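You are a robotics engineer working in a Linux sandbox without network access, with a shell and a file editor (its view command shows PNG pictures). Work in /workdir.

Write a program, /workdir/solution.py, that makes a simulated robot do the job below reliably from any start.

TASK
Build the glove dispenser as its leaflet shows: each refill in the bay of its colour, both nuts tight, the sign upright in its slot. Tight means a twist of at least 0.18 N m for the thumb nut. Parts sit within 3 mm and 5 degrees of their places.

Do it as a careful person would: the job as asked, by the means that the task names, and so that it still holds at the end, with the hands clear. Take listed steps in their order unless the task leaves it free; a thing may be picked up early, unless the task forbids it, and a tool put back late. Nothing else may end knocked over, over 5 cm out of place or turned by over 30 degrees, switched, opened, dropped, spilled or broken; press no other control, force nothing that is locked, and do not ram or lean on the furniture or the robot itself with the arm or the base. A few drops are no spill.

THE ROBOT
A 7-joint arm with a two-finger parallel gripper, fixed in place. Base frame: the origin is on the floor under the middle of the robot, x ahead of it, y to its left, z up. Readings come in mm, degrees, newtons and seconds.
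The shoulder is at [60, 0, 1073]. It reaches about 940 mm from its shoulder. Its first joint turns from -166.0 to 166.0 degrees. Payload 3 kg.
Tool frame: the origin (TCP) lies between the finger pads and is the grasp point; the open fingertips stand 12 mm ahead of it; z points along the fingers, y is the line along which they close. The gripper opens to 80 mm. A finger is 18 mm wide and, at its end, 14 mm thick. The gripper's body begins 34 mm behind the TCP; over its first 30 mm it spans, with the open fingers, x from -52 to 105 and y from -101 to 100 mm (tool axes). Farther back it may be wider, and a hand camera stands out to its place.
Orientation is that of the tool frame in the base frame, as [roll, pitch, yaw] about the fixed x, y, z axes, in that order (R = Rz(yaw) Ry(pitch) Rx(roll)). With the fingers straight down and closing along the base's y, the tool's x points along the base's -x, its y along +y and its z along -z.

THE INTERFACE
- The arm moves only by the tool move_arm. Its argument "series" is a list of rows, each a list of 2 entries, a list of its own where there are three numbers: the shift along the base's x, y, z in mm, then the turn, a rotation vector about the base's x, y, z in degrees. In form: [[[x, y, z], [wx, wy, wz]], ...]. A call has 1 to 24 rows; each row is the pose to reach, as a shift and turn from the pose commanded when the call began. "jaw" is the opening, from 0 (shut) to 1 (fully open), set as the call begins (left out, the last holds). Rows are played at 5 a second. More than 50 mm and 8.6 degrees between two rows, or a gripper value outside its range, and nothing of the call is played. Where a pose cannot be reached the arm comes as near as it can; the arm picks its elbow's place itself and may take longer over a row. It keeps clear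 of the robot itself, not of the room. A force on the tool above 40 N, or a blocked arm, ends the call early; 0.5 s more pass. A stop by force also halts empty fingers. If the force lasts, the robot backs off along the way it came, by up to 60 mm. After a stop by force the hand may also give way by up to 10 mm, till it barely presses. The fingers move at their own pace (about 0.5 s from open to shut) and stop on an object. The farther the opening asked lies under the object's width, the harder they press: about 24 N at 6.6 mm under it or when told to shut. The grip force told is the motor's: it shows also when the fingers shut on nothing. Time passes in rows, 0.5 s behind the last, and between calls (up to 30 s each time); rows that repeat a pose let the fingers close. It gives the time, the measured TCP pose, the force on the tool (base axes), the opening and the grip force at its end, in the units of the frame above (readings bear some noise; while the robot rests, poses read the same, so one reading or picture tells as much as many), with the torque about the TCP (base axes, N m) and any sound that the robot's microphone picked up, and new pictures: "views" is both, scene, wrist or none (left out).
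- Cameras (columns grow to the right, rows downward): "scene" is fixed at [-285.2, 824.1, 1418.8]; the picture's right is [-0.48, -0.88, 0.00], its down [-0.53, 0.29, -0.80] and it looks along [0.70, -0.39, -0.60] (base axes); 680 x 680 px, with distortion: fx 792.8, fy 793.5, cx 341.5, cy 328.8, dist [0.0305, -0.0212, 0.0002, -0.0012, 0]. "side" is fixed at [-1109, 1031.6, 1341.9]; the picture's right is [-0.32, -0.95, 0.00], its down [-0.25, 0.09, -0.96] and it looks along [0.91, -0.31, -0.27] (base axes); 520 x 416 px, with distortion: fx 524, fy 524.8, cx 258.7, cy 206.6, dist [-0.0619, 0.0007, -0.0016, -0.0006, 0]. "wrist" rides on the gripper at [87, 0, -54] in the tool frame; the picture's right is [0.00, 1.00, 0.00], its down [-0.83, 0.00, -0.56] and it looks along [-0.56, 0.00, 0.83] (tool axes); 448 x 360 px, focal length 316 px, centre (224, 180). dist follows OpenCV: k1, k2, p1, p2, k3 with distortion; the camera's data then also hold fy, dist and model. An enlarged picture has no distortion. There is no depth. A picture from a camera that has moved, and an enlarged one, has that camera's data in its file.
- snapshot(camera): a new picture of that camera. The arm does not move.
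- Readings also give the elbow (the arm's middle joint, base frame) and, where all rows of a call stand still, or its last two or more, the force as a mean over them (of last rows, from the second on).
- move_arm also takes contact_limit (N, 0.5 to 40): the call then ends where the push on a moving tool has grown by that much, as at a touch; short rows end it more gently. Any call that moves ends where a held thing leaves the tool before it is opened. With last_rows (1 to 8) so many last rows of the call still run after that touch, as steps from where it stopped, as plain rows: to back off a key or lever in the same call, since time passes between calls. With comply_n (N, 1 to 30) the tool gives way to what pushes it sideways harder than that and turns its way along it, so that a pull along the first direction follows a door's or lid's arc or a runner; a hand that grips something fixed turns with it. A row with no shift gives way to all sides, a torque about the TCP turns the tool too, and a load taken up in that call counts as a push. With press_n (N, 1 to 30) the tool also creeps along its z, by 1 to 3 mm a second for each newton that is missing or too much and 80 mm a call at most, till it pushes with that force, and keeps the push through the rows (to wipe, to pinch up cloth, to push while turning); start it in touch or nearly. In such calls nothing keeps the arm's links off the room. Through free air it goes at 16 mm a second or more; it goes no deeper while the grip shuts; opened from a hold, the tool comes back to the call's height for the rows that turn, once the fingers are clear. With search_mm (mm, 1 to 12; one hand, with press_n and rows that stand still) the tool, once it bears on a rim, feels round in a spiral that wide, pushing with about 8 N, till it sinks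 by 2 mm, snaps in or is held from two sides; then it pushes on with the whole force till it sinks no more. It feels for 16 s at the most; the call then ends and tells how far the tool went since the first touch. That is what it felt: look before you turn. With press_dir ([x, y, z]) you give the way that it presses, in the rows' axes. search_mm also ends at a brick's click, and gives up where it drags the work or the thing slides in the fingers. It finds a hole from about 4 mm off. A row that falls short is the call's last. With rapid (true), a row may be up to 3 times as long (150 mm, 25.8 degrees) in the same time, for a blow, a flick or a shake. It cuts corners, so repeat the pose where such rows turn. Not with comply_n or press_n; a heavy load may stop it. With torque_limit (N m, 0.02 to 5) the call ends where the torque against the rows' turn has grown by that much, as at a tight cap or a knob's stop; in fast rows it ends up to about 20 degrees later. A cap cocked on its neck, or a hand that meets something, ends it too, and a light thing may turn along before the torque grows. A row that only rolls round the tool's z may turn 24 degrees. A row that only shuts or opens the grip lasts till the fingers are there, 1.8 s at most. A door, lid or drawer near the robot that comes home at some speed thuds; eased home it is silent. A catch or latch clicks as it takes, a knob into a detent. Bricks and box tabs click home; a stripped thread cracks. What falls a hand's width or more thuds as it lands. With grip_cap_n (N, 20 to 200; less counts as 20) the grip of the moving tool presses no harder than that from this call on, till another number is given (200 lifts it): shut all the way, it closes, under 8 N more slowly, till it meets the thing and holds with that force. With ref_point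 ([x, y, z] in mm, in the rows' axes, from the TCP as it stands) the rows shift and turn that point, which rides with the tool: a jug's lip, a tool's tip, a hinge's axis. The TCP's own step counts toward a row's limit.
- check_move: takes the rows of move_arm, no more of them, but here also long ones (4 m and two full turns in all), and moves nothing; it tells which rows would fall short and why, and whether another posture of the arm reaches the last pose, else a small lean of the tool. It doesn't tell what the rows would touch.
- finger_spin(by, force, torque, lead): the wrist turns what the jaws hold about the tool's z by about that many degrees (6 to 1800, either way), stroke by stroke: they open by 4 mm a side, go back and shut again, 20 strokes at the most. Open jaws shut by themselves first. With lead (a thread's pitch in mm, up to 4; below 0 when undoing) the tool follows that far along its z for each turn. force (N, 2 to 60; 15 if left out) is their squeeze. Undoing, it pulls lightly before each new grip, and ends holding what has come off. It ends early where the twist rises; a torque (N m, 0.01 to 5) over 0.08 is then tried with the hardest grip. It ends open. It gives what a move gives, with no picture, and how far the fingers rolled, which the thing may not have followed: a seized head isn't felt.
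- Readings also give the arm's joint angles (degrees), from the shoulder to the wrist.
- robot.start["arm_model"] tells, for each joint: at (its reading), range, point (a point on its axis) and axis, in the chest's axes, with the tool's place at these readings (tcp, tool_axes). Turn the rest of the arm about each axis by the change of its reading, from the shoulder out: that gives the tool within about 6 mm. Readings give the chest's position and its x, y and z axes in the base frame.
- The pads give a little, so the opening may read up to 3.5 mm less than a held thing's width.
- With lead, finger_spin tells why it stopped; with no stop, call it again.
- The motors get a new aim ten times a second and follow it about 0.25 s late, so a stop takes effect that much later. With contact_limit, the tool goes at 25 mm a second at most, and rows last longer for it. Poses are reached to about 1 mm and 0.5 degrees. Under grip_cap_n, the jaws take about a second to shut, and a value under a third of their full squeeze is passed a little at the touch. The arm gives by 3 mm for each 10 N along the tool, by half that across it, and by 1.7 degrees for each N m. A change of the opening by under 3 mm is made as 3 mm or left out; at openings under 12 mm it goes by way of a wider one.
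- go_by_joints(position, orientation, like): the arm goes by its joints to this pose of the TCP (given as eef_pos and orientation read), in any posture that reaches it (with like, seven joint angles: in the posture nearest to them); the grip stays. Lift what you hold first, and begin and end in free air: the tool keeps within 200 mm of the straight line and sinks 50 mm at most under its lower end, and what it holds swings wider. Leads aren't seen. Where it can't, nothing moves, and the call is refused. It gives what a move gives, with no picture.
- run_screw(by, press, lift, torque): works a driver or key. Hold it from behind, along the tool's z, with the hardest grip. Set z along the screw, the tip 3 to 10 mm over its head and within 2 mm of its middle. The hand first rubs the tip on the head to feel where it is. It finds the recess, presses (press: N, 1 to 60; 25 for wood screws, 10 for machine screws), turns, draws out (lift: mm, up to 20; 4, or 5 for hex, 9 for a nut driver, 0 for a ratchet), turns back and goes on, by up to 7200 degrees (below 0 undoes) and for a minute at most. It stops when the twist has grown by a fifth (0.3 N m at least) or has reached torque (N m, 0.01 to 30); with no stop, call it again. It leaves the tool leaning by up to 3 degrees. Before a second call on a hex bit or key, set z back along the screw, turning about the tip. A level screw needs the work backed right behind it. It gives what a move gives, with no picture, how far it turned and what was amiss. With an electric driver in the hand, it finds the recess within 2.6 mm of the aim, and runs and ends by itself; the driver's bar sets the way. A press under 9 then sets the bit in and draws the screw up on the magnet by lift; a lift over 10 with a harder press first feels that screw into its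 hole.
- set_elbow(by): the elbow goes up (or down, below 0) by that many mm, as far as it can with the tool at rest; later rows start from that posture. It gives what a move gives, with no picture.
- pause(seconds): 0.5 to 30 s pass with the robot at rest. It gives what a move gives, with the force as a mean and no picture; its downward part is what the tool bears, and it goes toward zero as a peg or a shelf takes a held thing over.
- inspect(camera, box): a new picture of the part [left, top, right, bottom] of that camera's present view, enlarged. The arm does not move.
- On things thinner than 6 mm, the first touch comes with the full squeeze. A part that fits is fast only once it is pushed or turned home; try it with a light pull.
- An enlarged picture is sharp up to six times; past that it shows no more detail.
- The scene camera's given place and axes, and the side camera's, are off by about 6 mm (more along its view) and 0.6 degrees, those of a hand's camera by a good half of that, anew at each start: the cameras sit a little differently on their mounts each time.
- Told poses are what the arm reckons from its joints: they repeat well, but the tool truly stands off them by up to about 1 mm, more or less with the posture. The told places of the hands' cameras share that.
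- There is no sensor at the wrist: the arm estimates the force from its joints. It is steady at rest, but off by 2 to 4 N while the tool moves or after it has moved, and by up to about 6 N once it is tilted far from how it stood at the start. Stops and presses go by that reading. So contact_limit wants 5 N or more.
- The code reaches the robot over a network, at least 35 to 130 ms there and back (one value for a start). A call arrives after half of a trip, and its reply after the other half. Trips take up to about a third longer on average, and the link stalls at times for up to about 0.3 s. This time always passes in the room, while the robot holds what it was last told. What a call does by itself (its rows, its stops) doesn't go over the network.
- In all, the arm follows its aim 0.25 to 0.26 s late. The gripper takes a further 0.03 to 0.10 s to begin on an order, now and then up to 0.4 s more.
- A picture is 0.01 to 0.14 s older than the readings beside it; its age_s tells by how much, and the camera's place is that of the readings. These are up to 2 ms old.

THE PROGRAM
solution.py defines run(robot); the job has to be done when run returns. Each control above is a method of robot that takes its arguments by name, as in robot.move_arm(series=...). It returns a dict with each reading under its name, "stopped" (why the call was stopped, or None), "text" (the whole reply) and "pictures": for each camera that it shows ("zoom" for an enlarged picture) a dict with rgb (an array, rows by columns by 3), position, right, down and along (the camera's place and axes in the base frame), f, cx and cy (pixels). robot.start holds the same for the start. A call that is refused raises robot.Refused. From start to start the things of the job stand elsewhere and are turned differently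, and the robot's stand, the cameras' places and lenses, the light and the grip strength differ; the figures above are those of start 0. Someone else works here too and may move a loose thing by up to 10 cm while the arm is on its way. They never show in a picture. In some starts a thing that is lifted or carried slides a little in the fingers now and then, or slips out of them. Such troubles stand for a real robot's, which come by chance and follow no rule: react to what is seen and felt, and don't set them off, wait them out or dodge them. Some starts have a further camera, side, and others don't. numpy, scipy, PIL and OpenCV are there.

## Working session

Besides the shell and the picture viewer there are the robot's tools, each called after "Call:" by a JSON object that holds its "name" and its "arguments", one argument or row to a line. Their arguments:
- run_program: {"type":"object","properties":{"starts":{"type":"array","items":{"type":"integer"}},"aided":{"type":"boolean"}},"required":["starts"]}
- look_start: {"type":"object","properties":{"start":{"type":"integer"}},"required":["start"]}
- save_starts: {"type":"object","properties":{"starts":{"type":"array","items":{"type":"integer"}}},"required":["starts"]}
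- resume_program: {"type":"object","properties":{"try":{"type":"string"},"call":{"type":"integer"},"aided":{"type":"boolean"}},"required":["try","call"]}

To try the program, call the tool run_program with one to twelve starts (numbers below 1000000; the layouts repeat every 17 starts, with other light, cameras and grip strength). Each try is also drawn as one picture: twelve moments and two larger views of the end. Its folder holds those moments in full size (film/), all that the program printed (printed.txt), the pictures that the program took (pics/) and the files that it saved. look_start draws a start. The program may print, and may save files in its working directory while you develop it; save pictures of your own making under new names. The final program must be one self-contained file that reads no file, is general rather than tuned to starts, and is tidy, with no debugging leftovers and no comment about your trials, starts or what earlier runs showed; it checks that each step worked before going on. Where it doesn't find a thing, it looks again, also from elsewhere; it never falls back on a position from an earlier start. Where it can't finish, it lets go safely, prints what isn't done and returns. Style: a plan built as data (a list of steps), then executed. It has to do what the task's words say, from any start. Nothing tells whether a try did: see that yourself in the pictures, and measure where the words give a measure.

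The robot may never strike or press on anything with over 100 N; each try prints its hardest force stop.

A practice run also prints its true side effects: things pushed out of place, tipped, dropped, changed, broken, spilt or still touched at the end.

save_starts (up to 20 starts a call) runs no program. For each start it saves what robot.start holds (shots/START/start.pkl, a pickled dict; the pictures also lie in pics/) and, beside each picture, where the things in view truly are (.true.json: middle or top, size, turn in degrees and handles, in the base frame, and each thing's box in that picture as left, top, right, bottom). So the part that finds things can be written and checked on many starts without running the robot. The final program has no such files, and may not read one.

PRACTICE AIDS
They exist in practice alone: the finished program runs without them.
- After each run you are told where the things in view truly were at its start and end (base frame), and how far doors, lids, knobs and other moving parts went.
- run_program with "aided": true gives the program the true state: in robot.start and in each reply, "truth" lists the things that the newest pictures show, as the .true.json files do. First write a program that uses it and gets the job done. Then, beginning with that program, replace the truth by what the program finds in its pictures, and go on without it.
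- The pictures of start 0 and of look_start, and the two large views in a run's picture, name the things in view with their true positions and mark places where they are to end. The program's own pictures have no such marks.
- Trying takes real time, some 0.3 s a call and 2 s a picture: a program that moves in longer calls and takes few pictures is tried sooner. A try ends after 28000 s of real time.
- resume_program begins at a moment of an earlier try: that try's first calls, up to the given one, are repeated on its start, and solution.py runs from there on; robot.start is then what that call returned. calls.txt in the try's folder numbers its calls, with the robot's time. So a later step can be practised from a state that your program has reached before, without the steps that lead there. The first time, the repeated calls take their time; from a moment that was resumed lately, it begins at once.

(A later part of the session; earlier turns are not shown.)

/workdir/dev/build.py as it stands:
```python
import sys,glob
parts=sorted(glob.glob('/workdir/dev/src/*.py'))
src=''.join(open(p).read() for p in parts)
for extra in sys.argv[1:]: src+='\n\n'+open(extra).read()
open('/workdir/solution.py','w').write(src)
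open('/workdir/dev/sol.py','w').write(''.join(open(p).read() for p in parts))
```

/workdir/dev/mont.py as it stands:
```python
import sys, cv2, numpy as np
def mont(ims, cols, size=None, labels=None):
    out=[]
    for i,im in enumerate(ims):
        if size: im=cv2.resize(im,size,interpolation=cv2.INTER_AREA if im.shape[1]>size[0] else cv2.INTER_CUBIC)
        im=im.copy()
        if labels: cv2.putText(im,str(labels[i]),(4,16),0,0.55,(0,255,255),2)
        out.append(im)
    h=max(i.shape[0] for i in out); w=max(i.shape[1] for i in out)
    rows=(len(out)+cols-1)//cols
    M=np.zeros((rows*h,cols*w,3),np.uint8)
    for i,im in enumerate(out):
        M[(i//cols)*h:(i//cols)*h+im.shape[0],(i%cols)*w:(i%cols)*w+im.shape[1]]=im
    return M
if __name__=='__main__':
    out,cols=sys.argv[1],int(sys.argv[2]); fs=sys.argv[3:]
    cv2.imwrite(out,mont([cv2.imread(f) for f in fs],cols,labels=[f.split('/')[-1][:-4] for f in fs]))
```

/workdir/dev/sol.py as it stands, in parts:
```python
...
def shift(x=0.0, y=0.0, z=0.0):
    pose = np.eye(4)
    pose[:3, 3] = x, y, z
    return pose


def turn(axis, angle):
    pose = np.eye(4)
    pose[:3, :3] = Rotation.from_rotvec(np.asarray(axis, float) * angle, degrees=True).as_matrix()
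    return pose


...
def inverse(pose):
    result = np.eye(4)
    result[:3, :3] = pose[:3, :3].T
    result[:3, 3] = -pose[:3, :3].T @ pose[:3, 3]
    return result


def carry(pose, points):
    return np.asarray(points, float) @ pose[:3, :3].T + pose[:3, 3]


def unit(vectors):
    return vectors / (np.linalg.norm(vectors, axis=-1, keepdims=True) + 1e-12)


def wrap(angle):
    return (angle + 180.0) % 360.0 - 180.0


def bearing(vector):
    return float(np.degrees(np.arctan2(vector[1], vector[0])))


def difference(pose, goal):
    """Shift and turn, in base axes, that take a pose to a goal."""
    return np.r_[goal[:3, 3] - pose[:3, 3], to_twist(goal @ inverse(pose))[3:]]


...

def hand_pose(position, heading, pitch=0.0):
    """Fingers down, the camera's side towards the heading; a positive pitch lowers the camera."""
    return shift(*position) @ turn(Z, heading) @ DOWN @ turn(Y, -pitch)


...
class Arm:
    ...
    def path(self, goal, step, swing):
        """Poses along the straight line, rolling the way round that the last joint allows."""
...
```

View /workdir/v/a.png

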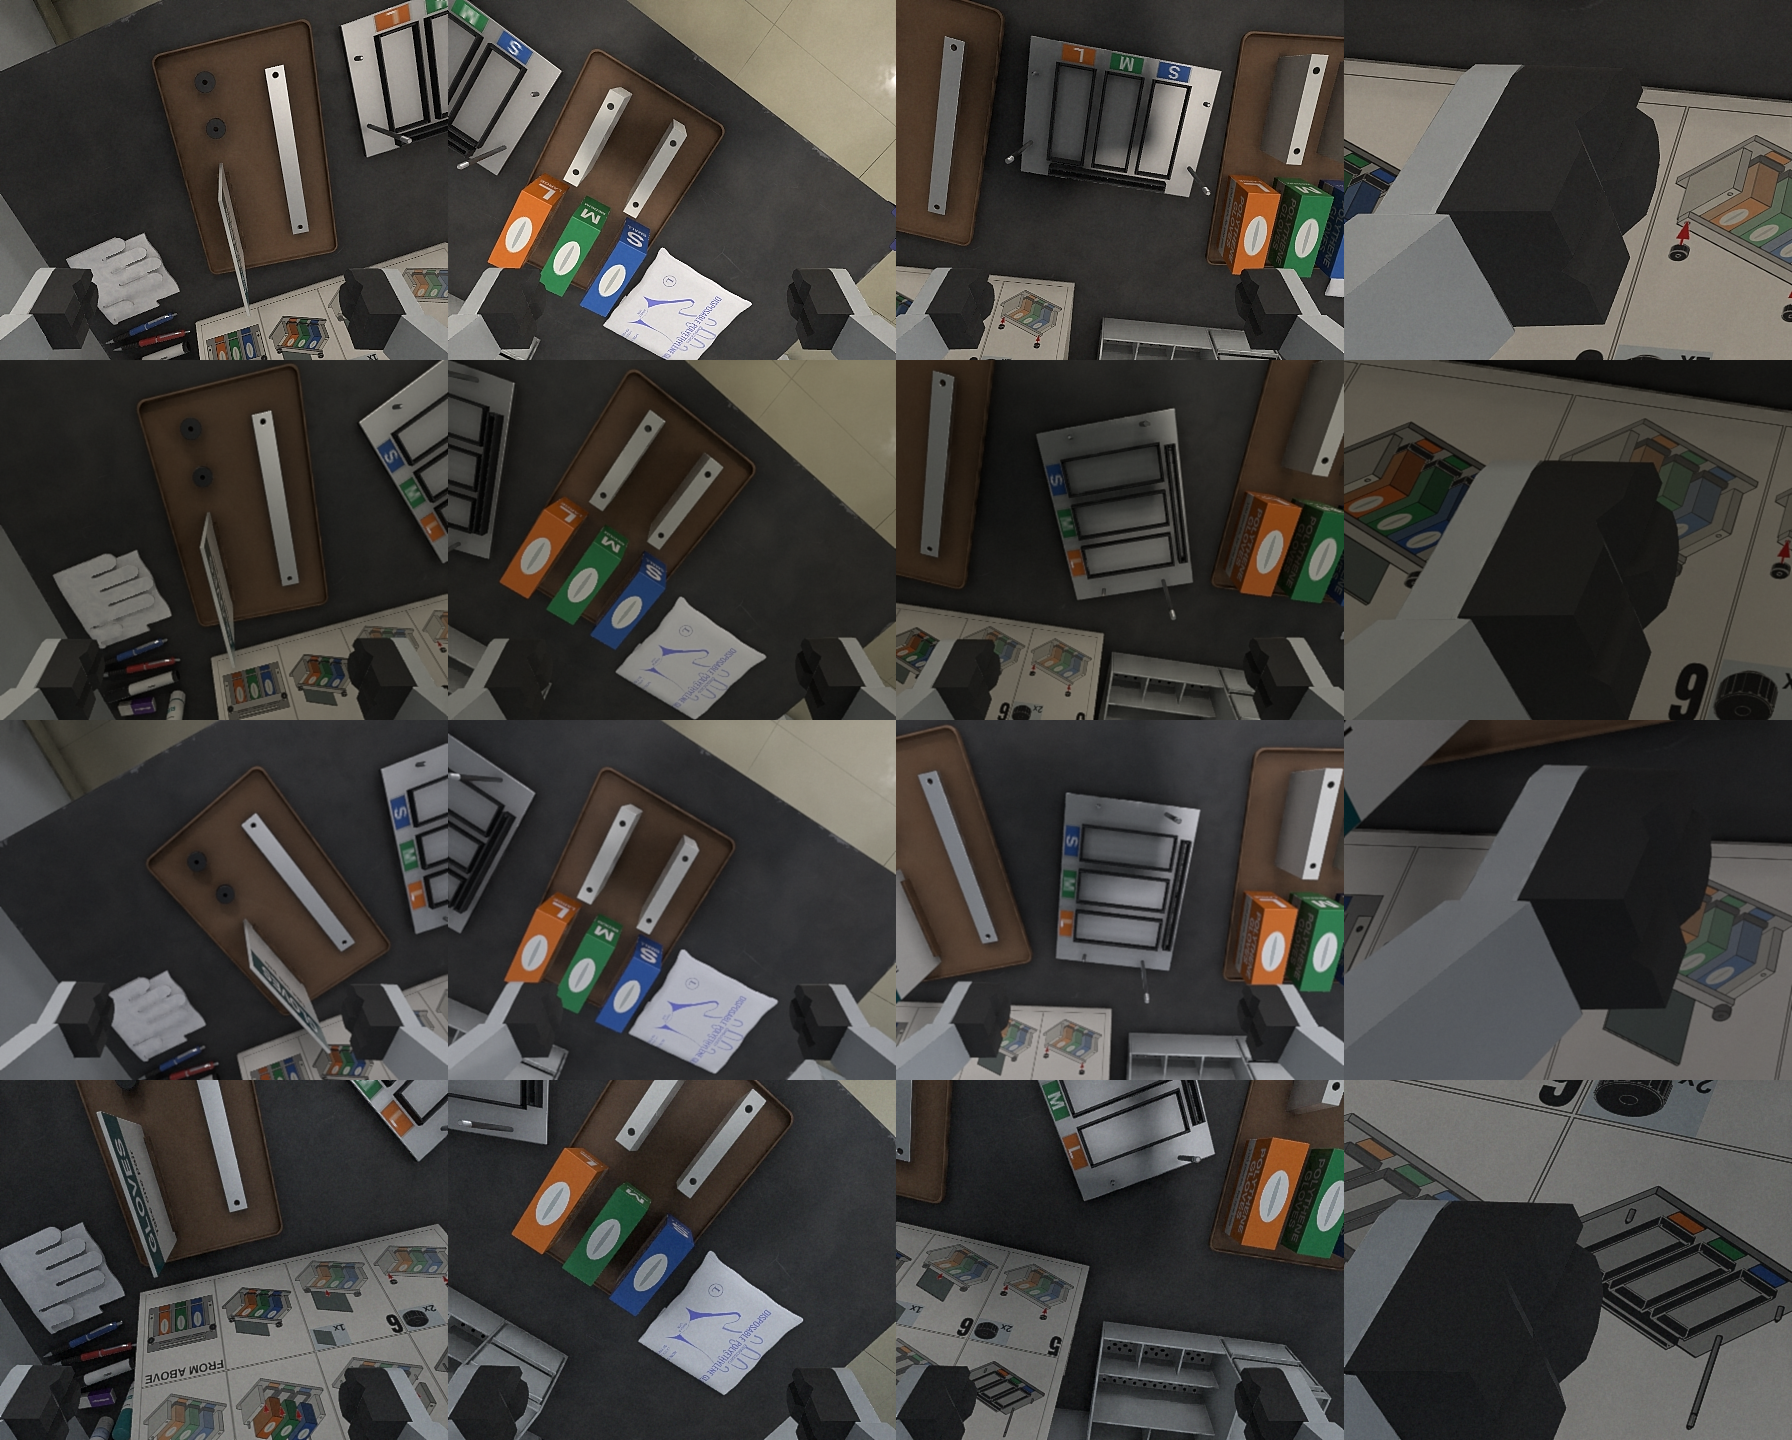

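```bash
cd /workdir; cat > dev/src/b_shapes.py <<'E'
# ---------------------------------------------------------------- models of the kit and of the hand

OPENING = 80.0
FINGER_TIP = 12.0                       # how far the fingertips stand ahead of the TCP
PLATE = np.array([120.0, 87.0, 5.0])    # half sizes; the base's origin is the middle of the plate's top
BAY_PITCH = 60.0
LABEL_Y = -75.0
STUD_X, STUD_Y, STUD_TOP = 109.0, 44.0, 97.0
SLOT_Y, SLOT_TOP = 74.5, 16.0
TRAY_FLOOR = 4.0
REFILL_COLOURS = ("blue", "green", "orange")
NONE = np.zeros(3)


class Shape:
    """Edges, colour spots and solid boxes of a thing, in its own frame."""

    def __init__(self, half=NONE, step=2.5):
        self.half = np.array(half, float)
        self.step = step
        self.curves = []
        self.posts = []     # upright cylinders (x, y, radius, bottom, top), seen by their outline
        self.spots = []     # (point, face normal, colour)
        self.solids = []    # (middle, half sizes)
        self._samples = None

    def curve(self, points, tangents, face, other, dark=NONE, rim=False):
        """An edge between two faces. dark points to its darker side; a rim shows only as an outline."""
        columns = [np.broadcast_to(c, points.shape) for c in (points, unit(tangents), face, other, dark)]
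        self.curves.append(np.column_stack(columns + [np.full((len(points), 2), (rim, len(self.curves)))]))

    def line(self, start, end, face, other, dark=NONE, rim=False):
        start, end = np.array(start, float), np.array(end, float)
        count = max(4, int(np.linalg.norm(end - start) / self.step))
        self.curve(np.linspace(start, end, count + 2)[1:-1], end - start, face, other, dark, rim)

    def ring(self, middle, radii, face, wall=False, dark=0):
        """An ellipse on a level face; dark is 1 for a darker inside and -1 for a lighter one."""
        for quarter in range(4):
            angles = (quarter - 0.5 + (np.arange(7) + 0.5) / 7) * np.pi / 2
            out = np.column_stack([np.cos(angles), np.sin(angles), np.zeros(7)])
            scale = np.r_[np.broadcast_to(radii, 2), 0]
            self.curve(middle + out * scale, np.cross(Z, out) * scale, face, out if wall else face, -dark * out)

    def sides(self, middle, half_x, half_y):
        """The sides of a level rectangle, as start, end and outward direction."""
        for out, along in ((X * half_x, Y * half_y), (Y * half_y, X * half_x)):
            for sign in (1, -1):
                yield middle + sign * out - along, middle + sign * out + along, unit(sign * out)

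    def block(self, middle, half, outline=True):
        self.solids.append((np.array(middle, float), np.array(half, float)))
        if not outline:
            return
        for level in (Z, -Z):
            for start, end, out in self.sides(middle + level * half[2], half[0], half[1]):
                self.line(start, end, level, out)
        for a, b in itertools.product((1, -1), repeat=2):
            self.line(middle + half * [a, b, -1], middle + half * [a, b, 1], a * X, b * Y)

    def fence(self, middle, inner, outer, height):
        """A black wall round a rectangle on the plate."""
        for start, end, out in self.sides(middle, *outer):
            self.line(start, end, out, out, dark=Z)
            self.line(start + Z * height, end + Z * height, Z, out, dark=-Z - out, rim=True)
        for start, end, out in self.sides(middle, *inner):
            self.line(start, end, -out, -out, dark=Z)
            thick = (np.r_[outer, 0] - np.r_[inner, 0]) * abs(out) / 2
            self.block((start + end + Z * height) / 2 + thick * out,
                       np.r_[outer, 0] * (1 - abs(out)) + thick + Z * height / 2, outline=False)

    def paint(self, colour, face, xs, ys, zs):
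        self.spots += [(np.array(point, float), face, colour) for point in itertools.product(xs, ys, zs)]

    def samples(self):
        if self._samples is None:
            self._samples = np.vstack(self.curves)
        return self._samples

    def edges_from(self, eye):
        """Points, tangents, dark sides and curve numbers of the edges that face an eye."""
        rows = self.samples()
        sight = unit(eye - rows[:, :3])
        first, second = (rows[:, 6:9] * sight).sum(1), (rows[:, 9:12] * sight).sum(1)
        rows = rows[np.where(rows[:, 15] > 0, (first > 0) & (second < -0.05), np.maximum(first, second) > 0.02)]
        found = [np.column_stack([rows[:, :6], rows[:, 12:15], rows[:, 16]])]
        for number, (x, y, radius, bottom, top) in enumerate(self.posts):
            towards = (eye - [x, y, 0]) * [1, 1, 0]
            sine = radius / max(np.linalg.norm(towards), 1e-6)
            for side in (0, 1) if sine < 0.5 else ():
                out = unit(towards) * sine + np.cross(Z, unit(towards)) * np.sqrt(1 - sine ** 2) * (2 * side - 1)
                heights = np.linspace(bottom, top, max(5, int((top - bottom) / self.step)))
                rest = np.r_[Z, NONE, len(self.curves) + 2 * number + side]
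                found.append(np.array([np.r_[[x, y, z] + out * radius, rest] for z in heights]))
        found = np.vstack(found)
        return found[:, :3], found[:, 3:6], found[:, 6:9], found[:, 9].astype(int)


def base_shape(colours):
    shape = Shape(PLATE, step=4.0)
    shape.block(-Z * PLATE[2], PLATE, outline=False)
    for start, end, out in shape.sides(NONE, PLATE[0] - 0.2, PLATE[1] - 0.2):
        shape.line(start, end, Z, out)
    for x, colour in zip((-BAY_PITCH, 0, BAY_PITCH), colours):
        shape.fence(X * x, (21, 59), (24.5, 62.5), 9.6)
        for start, end, _ in shape.sides(np.array([x, LABEL_Y, 0.8]), 20.1, 9.55):
            shape.line(start, end, Z, Z)
        shape.paint(colour, Z, (x - 15, x + 15), (LABEL_Y - 5, LABEL_Y, LABEL_Y + 5), (0.8,))
    shape.fence(Y * SLOT_Y, (75.5, 2.25), (79.6, 6.25), SLOT_TOP - 1.6)
    for x in (-STUD_X, STUD_X):
        shape.posts += [(x, STUD_Y, 3.0, 4, 78), (x, STUD_Y, 3.0, 85, 94), (x, -STUD_Y, 3.0, 2, 10)]
        shape.ring(np.array([x, STUD_Y, STUD_TOP]), 2.0, Z)
        shape.block([x, STUD_Y, STUD_TOP / 2], [2.1, 2.1, STUD_TOP / 2], outline=False)
    return shape


def drilled_shape(half, hole_y, colour):
    shape = Shape(half)
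    shape.block(NONE, shape.half)
    for sign in (1, -1):
        for y in (hole_y, -hole_y):
            shape.ring(np.array([0, y, sign * half[2]]), 3.8, sign * Z, dark=1)
        shape.paint(colour, sign * Z, (-half[0] / 2, half[0] / 2), np.linspace(-0.8, 0.8, 7) * hole_y, (sign * half[2],))
        shape.paint(colour, sign * X, (sign * half[0],), np.linspace(-0.8, 0.8, 4) * half[1], (-half[2] / 2, half[2] / 2))
        shape.paint(colour, sign * Y, (0,), (sign * half[1],), (-half[2] / 2, 0, half[2] / 2))
    return shape


def refill_shape(colour):
    shape = Shape((20, 58, 36))
    shape.block(NONE, shape.half)
    shape.ring(Z * 36.0, (13.8, 28.1), Z, dark=-1)
    shape.paint(colour, Z, (-14, 0, 14), (-52, -38, 38, 52), (36,))
    shape.paint("white", Z, (-8, 8), (-10, 0, 10), (36,))
    shape.paint(colour, -Z, (-14, 0, 14), (-52, -20, 20, 52), (-36,))
    for sign in (1, -1):
        shape.paint(colour, sign * X, (sign * 20,), (-54, 54), (-5, 10, 25))
        shape.paint(colour, sign * X, (sign * 20,), (-30, 0, 30), (32,))
        shape.paint(colour, sign * Y, (-17, 17), (sign * 58,), (-30, 0, 30))
    return shape


def nut_shape():
    shape = Shape((13, 13, 7.5))
    shape.block(NONE, np.array([9, 9, 7.5]), outline=False)
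    shape.posts.append((0, 0, 13.1, -6, 6))
    for level in (Z, -Z):
        shape.ring(level * 7.2, 12.7, level, wall=True)
        shape.ring(level * 7.5, 3.3, level, dark=1)
        shape.paint("black", level, (-6, 6), (-6, 0, 6), (7.5 * level[2],))
    return shape


def sign_shape():
    shape = Shape((2, 75, 67.5))
    shape.block(NONE, shape.half)
    shape.paint("white", Z, (0,), np.linspace(-70, 70, 8), (67.5,))
    for face in (X, -X):
        shape.line(face * 2 + [0, -75, 27], face * 2 + [0, 75, 27], face, face, dark=Z)
        shape.paint("teal", face, (2 * face[0],), np.linspace(-69, 69, 6), (31, 64))
        shape.paint("white", face, (2 * face[0],), np.linspace(-66, 66, 4), (-20,))
    return shape


def finger_shape(gap):
    """The borders between the black pads and the white fingers, in the tool's frame."""
    shape = Shape(step=1.0)
    for side in (1, -1):
        corner = np.array([8.75, side * (gap / 2 + 9.0), -9.0])
        shape.line(corner + Z, corner + Z * 17, X, X, dark=-side * Y)
        shape.line(corner - X, corner - X * 14, -Z, -Z, dark=-side * Y)
    return shape


def finger_boxes(gap):
    sections = ((-9, FINGER_TIP, 9, 14.5), (-16, -9, 10, 19), (-23, -16, 10.5, 23.5), (-37, -23, 10.5, 26.5))
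    return [(shift(0, side * (gap + thick) / 2, (back + front) / 2), np.array([wide, thick / 2, (front - back) / 2]))
            for back, front, wide, thick in sections for side in (1, -1)]


def hand_boxes(gap):
    """The fingers, body, cameras and wrist, as boxes in the tool's frame."""
    spans = (((-21, 21), (-102, 102), (-130, -35)), ((-53, -21), (-18, 18), (-85, -43)),
             ((72, 106), (-15, 15), (-80, -34)), ((21, 80), (-8, 8), (-105, -66)),
             ((-26, 26), (-90, 90), (-165, -110)))
    boxes = [(shift(*np.mean(span, 1)), np.ptp(span, axis=1) / 2) for span in spans]
    wrist = [(turn(Z, angle) @ shift(z=-180), np.array([44.0, 18.0, 70.0])) for angle in (0, 45, 90, 135)]
    return finger_boxes(gap) + boxes + wrist


E
cat > dev/src/c_vision.py <<'E'
# ---------------------------------------------------------------- pictures

HUES = {"orange": (25, 22), "green": (140, 28), "teal": (182, 24), "blue": (222, 24)}


class Picture:
    """An undistorted picture, with its camera's pose and the boxes of the fingers in it."""

    def __init__(self, data, mount=np.eye(4), fingers=()):
        self.told = shift(*data["position"])
        self.told[:3, :3] = Rotation.from_matrix(np.array([data["right"], data["down"], data["along"]]).T).as_matrix()
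        self.camera = self.told @ mount
        self.focus, self.middle = data["f"], np.array([data["cx"], data["cy"]]) - 0.5
        self.size = np.array(data["rgb"].shape[1::-1])
        self.fingers = list(fingers)
        self.image = cv2.GaussianBlur(data["rgb"].astype(np.float32), (0, 0), 0.7)
        self.grain = max(0.5, float(np.median(np.abs(self.image[1:] - self.image[:-1]))))
        self._colours = {}

    @property
    def eye(self):
        return self.camera[:3, 3]

    def project(self, points):
        """Pixels and depths of points."""
        local = carry(inverse(self.camera), points)
        depth = np.maximum(local[..., 2], 1e-3)
        return self.middle + self.focus * local[..., :2] / depth[..., None], depth

    def ray(self, pixel):
        return self.camera[:3, :3] @ np.r_[(pixel - self.middle) / self.focus, 1]

    def shows(self, points, boxes=()):
        """Which points lie within the picture and behind none of the boxes or fingers."""
        pixels, depth = self.project(points)
        free = (depth > 10) & np.all((pixels > 3) & (pixels < self.size - 4), axis=1)
        for pose, half in list(boxes) + self.fingers:
            back = inverse(pose)
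            start = carry(back, points)
            way = unit(carry(back, self.eye) - start) + 1e-9
            near, far = (0.1 - half - start) / way, (half - 0.1 - start) / way
            leave = np.maximum(near, far).min(1)
            free &= (leave < np.minimum(near, far).max(1)) | (leave < 0.5)
        return free

    def read(self, layer, pixels):
        pixels = np.atleast_2d(pixels).astype(np.float32)
        pixels = pixels[None] if pixels.ndim == 2 else pixels
        return cv2.remap(layer, pixels, None, cv2.INTER_LINEAR, borderMode=cv2.BORDER_REPLICATE)

    def colour(self, name):
        """How well each pixel has the named colour, from 0 to 1."""
        if not self._colours:
            soft = cv2.GaussianBlur(self.image, (0, 0), 0.8) + 3
            tint = (soft / soft.mean(2, keepdims=True))[::4, ::4].reshape(-1, 3)
            greyish = tint[np.ptp(tint, axis=1) < 0.3]
            cast = np.median(greyish, 0) if len(greyish) > 0.08 * len(tint) else np.ones(3)
            hue, purity, value = cv2.split(cv2.cvtColor((soft / cast).astype(np.float32), cv2.COLOR_RGB2HSV))
            level = np.median(value)
            for colour, (middle, spread) in HUES.items():
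                least = 0.62 if colour == "orange" else 0.3
                self._colours[colour] = ramp(abs(wrap(hue - middle)), spread + 6, spread - 6) * ramp(purity, least, least + 0.12)
            self._colours["grey"] = ramp(purity, 0.36, 0.22)
            self._colours["white"] = self._colours["grey"] * ramp(value, min(0.7 * level, 35), min(1.5 * level, 70))
            self._colours["black"] = ramp(purity, 0.42, 0.27) * ramp(value, 2.2 * level, 1.5 * level)
        return self._colours[name]


def ramp(values, low, high):
    return np.clip((values - low) / (high - low), 0, 1).astype(np.float32)


def boxes_of(shape, pose):
    return [(pose @ shift(*middle), half) for middle, half in shape.solids]


# ---------------------------------------------------------------- fitting a shape to pictures

@dataclass
class Fit:
    pose: np.ndarray
    support: float = 0.0        # share of the visible edges that the pictures bear out
    colour: float = 0.0         # share of the visible spots that have the right colour
    seen: float = 0.0           # share of the edges facing the camera that are in view
    information: np.ndarray = field(default_factory=lambda: np.eye(6) * 1e-6)

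    @property
    def score(self):
        return self.support + 0.5 * self.colour

    def spread(self, point):
        """Expected level error of a point of the thing, given in the base frame."""
        lever = np.cross(np.eye(3), point - self.pose[:3, 3]).T * np.pi / 180
        gain = np.hstack([np.eye(3), lever])[:2]
        return float(np.sqrt(np.trace(gain @ np.linalg.inv(self.information) @ gain.T)))


class Matches:
    """For the visible edge points of a posed shape, the nearest strong edge in a picture."""

    def __init__(self, picture, shape, pose, radius, boxes):
        local, tangents, dark, curves = shape.edges_from(carry(inverse(pose), picture.eye))
        points = carry(pose, local)
        pixels, depth = picture.project(points)
        along = picture.project(carry(pose, local + tangents * 0.1))[0] - pixels
        stretch = np.linalg.norm(along, axis=1) * 10
        keep = picture.shows(points, list(boxes) + boxes_of(shape, pose)) & (stretch * depth > 0.15 * picture.focus)
        self.picture, self.seen = picture, keep.mean() if len(keep) else 0.0
        self.local, self.count = local[keep], int(keep.sum())
        if not self.count:
            return
        pixels, along, curves = pixels[keep], unit(along[keep]), curves[keep]
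        self.normal = along[:, ::-1] * [-1, 1]
        self.scale = picture.focus / depth[keep]
        darker = np.sign(((picture.project(carry(pose, local + dark * 0.1))[0][keep] - pixels) * self.normal).sum(1))
        self.window = np.clip(radius * self.scale, 1.6, 60)
        offset, strength = self.search(pixels, along, darker)
        self.target = pixels + offset[:, None] * self.normal
        self.firmness = ramp(strength, 1.5 * picture.grain, 5 * picture.grain)
        self.share = np.minimum(1, 4 / np.bincount(curves)[curves])
        self.length = np.sqrt(self.share) * np.minimum(1, stretch[keep] / self.scale)
        self.near = abs(offset) < np.maximum(0.9, 0.5 * self.scale)

    def search(self, pixels, along, darker):
        steps = np.arange(-np.ceil(self.window.max()) - 1, np.ceil(self.window.max()) + 1.1, 0.5)
        line = pixels[:, None] + steps[None, :, None] * self.normal[:, None]
        profile = sum(self.picture.read(self.picture.image, line + k * along[:, None]) for k in (-1.3, 0, 1.3)) / 3
        slope = profile[:, 2:] - profile[:, :-2]
        strength = np.where(darker[:, None] * slope.sum(2) > 0, 0, np.sqrt((slope ** 2).mean(2)))
        before, here, after = strength[:, :-2], strength[:, 1:-1], strength[:, 2:]
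        distance = steps[2:-2] / self.window[:, None]
        peaks = (here >= before) & (here > after) & (abs(distance) <= 1)
        best = np.arange(len(pixels)), np.argmax(peaks * np.sqrt(here) * np.exp(-0.5 * distance ** 2), axis=1)
        bend = np.minimum(before[best] - 2 * here[best] + after[best], -1e-6)
        offset = steps[2:-2][best[1]] + np.clip(0.25 * (before[best] - after[best]) / bend, -0.5, 0.5)
        return offset, here[best] * peaks[best]

    def equations(self, pose):
        """Weighted Jacobian and residuals for a shift and a turn about the thing's origin."""
        points = carry(pose, self.local)
        pixels, depth = self.picture.project(points)
        residual = ((pixels - self.target) * self.normal).sum(1)
        inward = -((pixels - self.picture.middle) * self.normal).sum(1)
        gradient = np.column_stack([self.normal * self.picture.focus, inward]) / depth[:, None]
        gradient = gradient @ self.picture.camera[:3, :3].T
        jacobian = np.hstack([gradient, np.cross(points - pose[:3, 3], gradient) * np.pi / 180])
        robust = 1 / (1 + (residual / (0.3 * self.window)) ** 2) ** 2
        weight = np.sqrt(robust * self.firmness * self.share) / np.hypot(0.45, 0.15 * self.scale)
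        return jacobian * weight[:, None], residual * weight


def colour_agreement(pictures, shape, pose, boxes):
    if not shape.spots:
        return 1.0
    points = carry(pose, [spot[0] for spot in shape.spots])
    faces = np.array([spot[1] for spot in shape.spots]) @ pose[:3, :3].T
    names = np.array([spot[2] for spot in shape.spots])
    votes = {}
    for picture in pictures:
        shown = picture.shows(points, list(boxes) + boxes_of(shape, pose))
        shown &= (unit(picture.eye - points) * faces).sum(1) > 0.2
        for name in set(names[shown]):
            pixels = picture.project(points[shown & (names == name)])[0]
            votes.setdefault(name, []).extend(picture.read(picture.colour(name), pixels)[0])
    return float(np.mean([np.mean(vote) for vote in votes.values()])) if votes else 0.5


def fit_shape(pictures, shape, guess, slack, boxes=(), radii=(4, 2.5, 1.5, 0.9, 0.7), axes=np.eye(3), anchor=None):
    """Refine a pose. slack is how far it may leave the anchor, in shifts and turns along the axes."""
    pose, anchor = guess.copy(), guess if anchor is None else anchor
    prior = np.kron(np.eye(2), axes.T) / np.array(slack, float)[:, None]
    for radius in radii:
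        matches = [m for m in (Matches(p, shape, pose, radius, boxes) for p in pictures) if m.count]
        if sum(m.count for m in matches) < 12:
            return Fit(guess)
        for _ in range(3):
            rows = [m.equations(pose) for m in matches] + [(prior, prior @ difference(anchor, pose))]
            jacobian, residual = np.vstack([r[0] for r in rows]), np.concatenate([r[1] for r in rows])
            information = jacobian.T @ jacobian
            step = -np.linalg.solve(information, jacobian.T @ residual)
            position = pose[:3, 3] + step[:3]
            pose = turn(step[3:], 1.0) @ pose
            pose[:3, 3] = position
    support = sum((m.length * m.near * m.firmness).sum() for m in matches) / sum(m.length.sum() for m in matches)
    return Fit(pose, float(support), colour_agreement(pictures, shape, pose, boxes),
               max(m.seen for m in matches), information)


# ---------------------------------------------------------------- searching a picture

def label_rows(picture):
    """Guesses of the base's pose and of its bays' colours, from three coloured labels in a row."""
    blobs = []
    for colour in REFILL_COLOURS:
        mask = cv2.morphologyEx((picture.colour(colour) > 0.4).astype(np.uint8), cv2.MORPH_CLOSE, np.ones((3, 3)))
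        hulls = [cv2.convexHull(c)[:, 0] for c in cv2.findContours(mask, cv2.RETR_EXTERNAL, cv2.CHAIN_APPROX_SIMPLE)[0]]
        rays = [np.array([picture.ray(p) for p in hull]) for hull in hulls if cv2.contourArea(hull) > 15]
        moments = [cv2.moments((r[:, :2] / -r[:, 2:] * 1000).astype(np.float32)) for r in rays if r[:, 2].max() < -0.1]
        blobs.append([(colour, np.array([m["m10"], m["m01"]]) / m["m00"] / 1000, m["m00"] / 1e6) for m in moments])
    for trio in itertools.product(*blobs):
        for left, middle, right in itertools.permutations(trio):
            drop = 2 * BAY_PITCH / max(np.linalg.norm(right[1] - left[1]), 1e-6)
            if (drop < 1500 and np.linalg.norm(left[1] + right[1] - 2 * middle[1]) * drop < 16
                    and all(150 < blob[2] * drop ** 2 < 1200 for blob in trio)):
                row = picture.eye + np.r_[(left[1] + middle[1] + right[1]) / 3, -1] * drop
                pose = shift(*row) @ turn(Z, bearing(right[1] - left[1])) @ shift(0, -LABEL_Y, -0.8)
                yield pose, (left[0], middle[0], right[0])


class TopView:
    """A picture laid flat on level planes over a square of the table, as layers of edges and colours."""

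    def __init__(self, picture, middle, half, cell):
        self.picture, self.cell = picture, cell
        steps = np.arange(-half, half + cell, cell)
        self.grid = np.dstack(np.meshgrid(middle[0] + steps, middle[1] + steps))
        self.layers = {}

    def layer(self, height, name):
        if (height, name) not in self.layers:
            pixels, depth = self.picture.project(np.dstack([self.grid, np.full(self.grid.shape[:2], height)]))
            inside = ((depth > 10) & np.all((pixels > 1) & (pixels < self.picture.size - 2), axis=2)).astype(np.float32)
            pixels = np.clip(pixels, -1, 2000)
            if name == "edges":
                blur = max(0.3, 0.45 * self.cell * self.picture.focus / max(self.picture.eye[2] - height, 50))
                flat = np.sqrt(self.picture.read(cv2.GaussianBlur(self.picture.image, (0, 0), blur), pixels))
                gx, gy = cv2.Sobel(flat, -1, 1, 0), cv2.Sobel(flat, -1, 0, 1)
                power = (gx ** 2 + gy ** 2).mean(2) + 4.0
                layers = [(gx ** 2 - gy ** 2).mean(2) / power, 2 * (gx * gy).mean(2) / power,
                          gx.mean(2) / np.sqrt(power), gy.mean(2) / np.sqrt(power)]
            else:
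                layers = [self.picture.read(self.picture.colour(name), pixels)]
            self.layers[height, name] = [layer * inside for layer in layers]
        return self.layers[height, name]

    def scores(self, terms, angle, margin):
        """The sum of the terms with the thing turned by an angle, for each place of its origin."""
        spin = turn(Z, angle)
        size = len(self.grid) - 2 * margin
        total = np.zeros((size, size), np.float32)
        for point, name, normal, signed, weight in terms:
            column, row = np.rint(carry(spin, point)[:2] / self.cell).astype(int) + margin
            nx, ny = spin[:2, :2] @ normal[:2]
            gains = (1,) if name != "edges" else (0, 0, nx, ny) if signed else (nx * nx - ny * ny, 2 * nx * ny)
            for gain, layer in zip(gains, self.layer(round(point[2]), name)):
                if gain:
                    total += layer[row:row + size, column:column + size] * np.float32(gain * weight)
        return total


def search_terms(shape, rest, cell):
    """What shows from above of a thing at rest: (point, layer, edge normal, whether signed, weight)."""
    rows, up = shape.samples(), rest[2, :3]
    rows = rows[(np.maximum(rows[:, 6:9] @ up, rows[:, 9:12] @ up) > 0.9) & (abs(rows[:, 3:6] @ up) < 0.3)]
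    curves = [rows[rows[:, 16] == number] for number in np.unique(rows[:, 16])]
    terms = []
    for curve in curves:
        count = int(np.clip(np.linalg.norm(curve[-1, :3] - curve[0, :3]) / (3 * cell) + 1, 2, 12))
        for row in curve[((np.arange(count) + 0.5) * len(curve) / count).astype(int)]:
            normal = np.cross(Z, rest[:3, :3] @ row[3:6])
            darker = np.sign(normal @ rest[:3, :3] @ row[12:15])
            terms.append([carry(rest, row[:3]), "edges", normal * (-darker or 1), bool(darker), count ** -0.5])
    total = sum(term[4] for term in terms)
    terms = [term[:4] + [term[4] / total] for term in terms]
    spots = [spot for spot in shape.spots if spot[1] @ up > 0.9 or (spot[2] == "teal" and spot[1] @ up > -0.5)]
    return terms + [[carry(rest, point), colour, NONE, False, 0.8 / len(spots)] for point, _, colour in spots]


def search_picture(picture, shape, rest, middle, reach, period, count):
    """The likeliest poses within reach of the middle, for a thing resting as in the given pose."""
    extent = np.linalg.norm((abs(rest[:3, :3]) @ shape.half)[:2])
    cell = 1.5 if extent < 30 else 2.5
    margin = int(extent / cell) + 2
    view = TopView(picture, middle, reach + margin * cell, cell)
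    terms = search_terms(shape, rest, cell)
    angles = np.linspace(0, period, max(1, int(np.radians(period) * extent / (2.2 * cell))), endpoint=False)
    best, best_angle = -np.inf, 0
    for angle in angles:
        scores = view.scores(terms, angle, margin)
        best, best_angle = np.maximum(best, scores), np.where(scores > best, angle, best_angle)
    poses = []
    for _ in range(count):
        row, column = np.unravel_index(np.argmax(best), best.shape)
        if best[row, column] < 0.55:
            break
        poses.append(shift(*view.grid[row + margin, column + margin]) @ turn(Z, best_angle[row, column]) @ rest)
        cv2.circle(best, (int(column), int(row)), int(14 / cell), 0, -1)
    return poses


E
python3 dev/build.py; cat > dev/draw.py <<'E'
import sys; sys.path.insert(0,'/workdir/dev')
from sol import *
from mont import mont
import pickle,time
np.set_printoptions(precision=2,suppress=True,linewidth=200)
def draw(pic,items,k=1.5,gamma=0.7):
    im=cv2.resize((255*(np.clip(pic.image[...,::-1],0,255)/255.)**gamma).astype(np.uint8),None,fx=k,fy=k,interpolation=cv2.INTER_CUBIC)
    for it in items:
        shape,pose=it[:2]; m=Matches(pic,shape,pose,0.7,it[2] if len(it)>2 else ())
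        if not m.count: continue
        for u,ok in zip(pic.project(carry(pose,m.local))[0],m.near*m.firmness):
            cv2.circle(im,tuple((((u+.5)*k-.5)*8).astype(int).tolist()),7,(0,255,0) if ok>.5 else (0,0,255),-1,cv2.LINE_AA,3)
    return im
def true_pose(t):
    T=shift(*t['centre'])@turn(Z,t['yaw'])
    if t['name']=='dispenser base': T[2,3]=730
    if t['name'] in('keeper bar','gloves sign'): T=T@turn(Z,90)
    return T
def load(l,mount=np.eye(4)):
    return Picture(l['pic'],mount,[(l['tool']@p,h) for p,h in finger_boxes(l['gap'])])
E
cat > dev/v1.py <<'E'
from draw import *
for s in (0,1,2,3,4,5,7,8,9):
    L=pickle.load(open(f'runs/009_start{s}/log.pkl','rb'))
    tp=[true_pose(t) for l in L for t in l['truth'] if t['name']=='dispenser base'][0]
    for i,l in enumerate(L):
        if l['tag']=='finger' or i<2: continue
        p=load(l); t=time.time(); F=[]
        for g,c in label_rows(p):
            F.append((fit_shape([p],base_shape(c),g,(20,20,30,1,1,10),radii=(6,4,2.5,1.5,.9,.7)),c))
        F.sort(key=lambda f:-f[0].score)
        if F: f=F[0][0]; print(s,i,len(F),F[0][1][0],np.array([f.support,f.colour,f.seen]),difference(tp,f.pose),np.array([F[1][0].support,F[1][0].colour]),round(time.time()-t,1))
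        else: print(s,i,'none')
for s in range(17):
    d=pickle.load(open(f'shots/{s}/start.pkl','rb')); p=Picture(d['pictures']['scene'])
    import json; tp=[true_pose(t) for t in json.load(open(f'shots/{s}/pics/000_scene.true.json'))['things'] if t['name']=='dispenser base'][0]
    F=sorted([fit_shape([p],base_shape(c),g,(20,20,30,1,1,10),radii=(6,4,2.5,1.5,.9,.7)) for g,c in label_rows(p)],key=lambda f:-f.score)
    print('scene',s,len(F),*( (np.array([F[0].support,F[0].colour,F[1].support,F[1].colour]),difference(tp,F[0].pose)) if F else ()))
E
python3 dev/v1.py
```

```text
0 2 4 orange [0.39 0.13 0.38] [-116.36  -92.94   -6.27   -0.15   -0.1   179.29] [0.39 0.01] 0.3
0 5 4 blue [0.41 0.12 0.9 ] [-8.1   7.96 -0.04  1.92  0.07 -0.62] [0.39 0.12] 0.4
0 6 4 orange [0.35 1.   0.5 ] [-111.65 -103.02   -5.61   -1.16    0.19  179.41] [0.32 0.89] 0.4
0 7 4 blue [0.48 1.   0.79] [-2.55 -4.89 11.08  0.7  -3.56 -1.49] [0.38 0.83] 0.3
0 8 4 blue [0.56 0.15 0.95] [-8.94 12.78  1.79  1.43 -1.12 -0.61] [0.45 0.  ] 0.3
0 9 none
1 2 2 blue [0.46 0.04 0.98] [10.29 10.75  2.28  0.69  0.52  0.04] [0.22 0.  ] 0.2
1 5 none
1 6 none
1 7 4 orange [0.34 1.   0.47] [ 105.59 -106.42    2.7     0.25    0.12 -179.97] [0.31 0.99] 0.3
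1 8 none
1 9 4 blue [0.37 0.82 0.97] [ 2.84  8.82 21.8   0.36 -0.9   0.5 ] [0.28 1.  ] 0.3
2 2 none
2 5 4 blue [0.41 0.14 0.85] [-8.42 12.52  1.63  0.01 -0.04  0.29] [0.37 0.11] 0.2
2 6 none
2 7 none
2 8 2 blue [0.36 0.01 0.97] [ 4.45 -7.68  0.84  0.72 -1.3   0.4 ] [0.23 0.  ] 0.1
2 9 none
3 2 2 blue [0.54 0.03 0.95] [ 5.98 10.38  1.78 -0.81  1.08 -0.03] [0.18 0.  ] 0.1
3 5 4 blue [0.48 0.14 0.94] [ -5.56 -14.8    3.63  -0.34   0.38  -0.14] [0.4  0.13] 0.3
3 6 none
3 7 none
3 8 none
3 9 4 blue [0.46 0.14 0.86] [ -2.72 -15.02   0.21  -0.63   0.59  -0.19] [0.41 0.12] 0.3
4 2 none
4 5 4 blue [0.47 0.15 0.96] [ 8.82  7.   -0.28 -1.37 -0.54  0.04] [0.44 0.  ] 0.3
4 6 4 orange [0.37 1.   0.41] [-103.72  112.4    -0.88   -0.15    0.44 -179.67] [0.37 0.83] 0.3
4 7 2 blue [0.45 0.08 0.95] [-11.68 -11.46  -0.4   -0.72  -0.06   0.2 ] [0.2  0.01] 0.1
4 8 none
4 9 none
5 2 none
5 5 none
5 6 4 blue [0.39 0.17 0.77] [12.98  6.63  1.06  0.32  0.14 -0.53] [0.26 0.18] 0.2
5 7 2 blue [0.31 0.   0.86] [ 2.78 -3.86 -0.7  -0.46  1.18 -0.41] [0.23 0.  ] 0.1
5 8 none
5 9 none
7 2 none
7 5 4 blue [0.35 0.11 0.99] [-9.52 -4.37 -3.61  0.41  0.69 -0.65] [0.37 0.  ] 0.3
7 6 none
7 7 none
7 8 4 blue [0.39 0.11 0.8 ] [ 8.94  9.76 -1.8   0.42  0.2  -0.38] [0.33 0.12] 0.2
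7 9 4 blue [0.39 0.12 0.95] [-10.98 -11.78  -3.24   1.48  -0.55  -0.09] [0.26 0.17] 0.3
8 2 2 blue [0.42 0.02 0.99] [15.2   3.17 12.57  3.29 -0.37  0.07] [0.19 0.  ] 0.1
8 5 4 blue [0.44 0.08 0.93] [15.85  5.58 12.65  0.77 -0.36  0.25] [0.33 0.11] 0.3
8 6 none
8 7 none
8 8 4 blue [0.35 0.1  0.77] [-9.29 -6.42  9.87 -0.36  0.68  0.17] [0.28 0.13] 0.2
8 9 4 blue [0.37 0.13 0.94] [-12.43  -4.14  10.65   2.21  -0.68   0.39] [0.35 0.03] 0.3
9 2 none
9 5 4 blue [0.31 0.5  0.91] [ 0.96  1.89 31.01  0.57 -0.77 -0.62] [0.3  0.46] 0.3
9 6 none
9 7 none
9 8 4 orange [0.46 0.99 0.41] [148.93 -43.12   9.64   0.17  -0.58 179.16] [0.46 0.99] 0.3
9 9 none
scene 0 4 [0.55 0.98 0.33 0.66] [-50.92  14.96  49.38   2.9    1.62   0.02]
scene 1 0
scene 2 4 [0.36 0.33 0.29 0.48] [  65.91  -12.87 -128.05    0.17    0.05    0.24]
scene 3 0
scene 4 0
scene 5 2 [0.33 0.   0.2  0.01] [ 6.34  2.18 -3.61 -0.53  0.07 -1.48]
scene 6 2 [0.24 0.03 0.12 0.09] [  0.02 -19.27  -2.09   0.08   0.12   1.7 ]
scene 7 0
scene 8 0
scene 9 0
scene 10 2 [0.28 0.33 0.18 0.33] [108.75  12.34 -86.9   -0.39   0.27  -0.05]
scene 11 2 [0.3  0.   0.11 0.  ] [  6.61 -30.86 -30.53  -0.5    0.05   1.18]
scene 12 0
scene 13 2 [0.45 0.01 0.2  0.02] [ 17.2  -17.43   3.16  -0.41  -0.86  -0.67]
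scene 14 0
scene 15 0
scene 16 0
```

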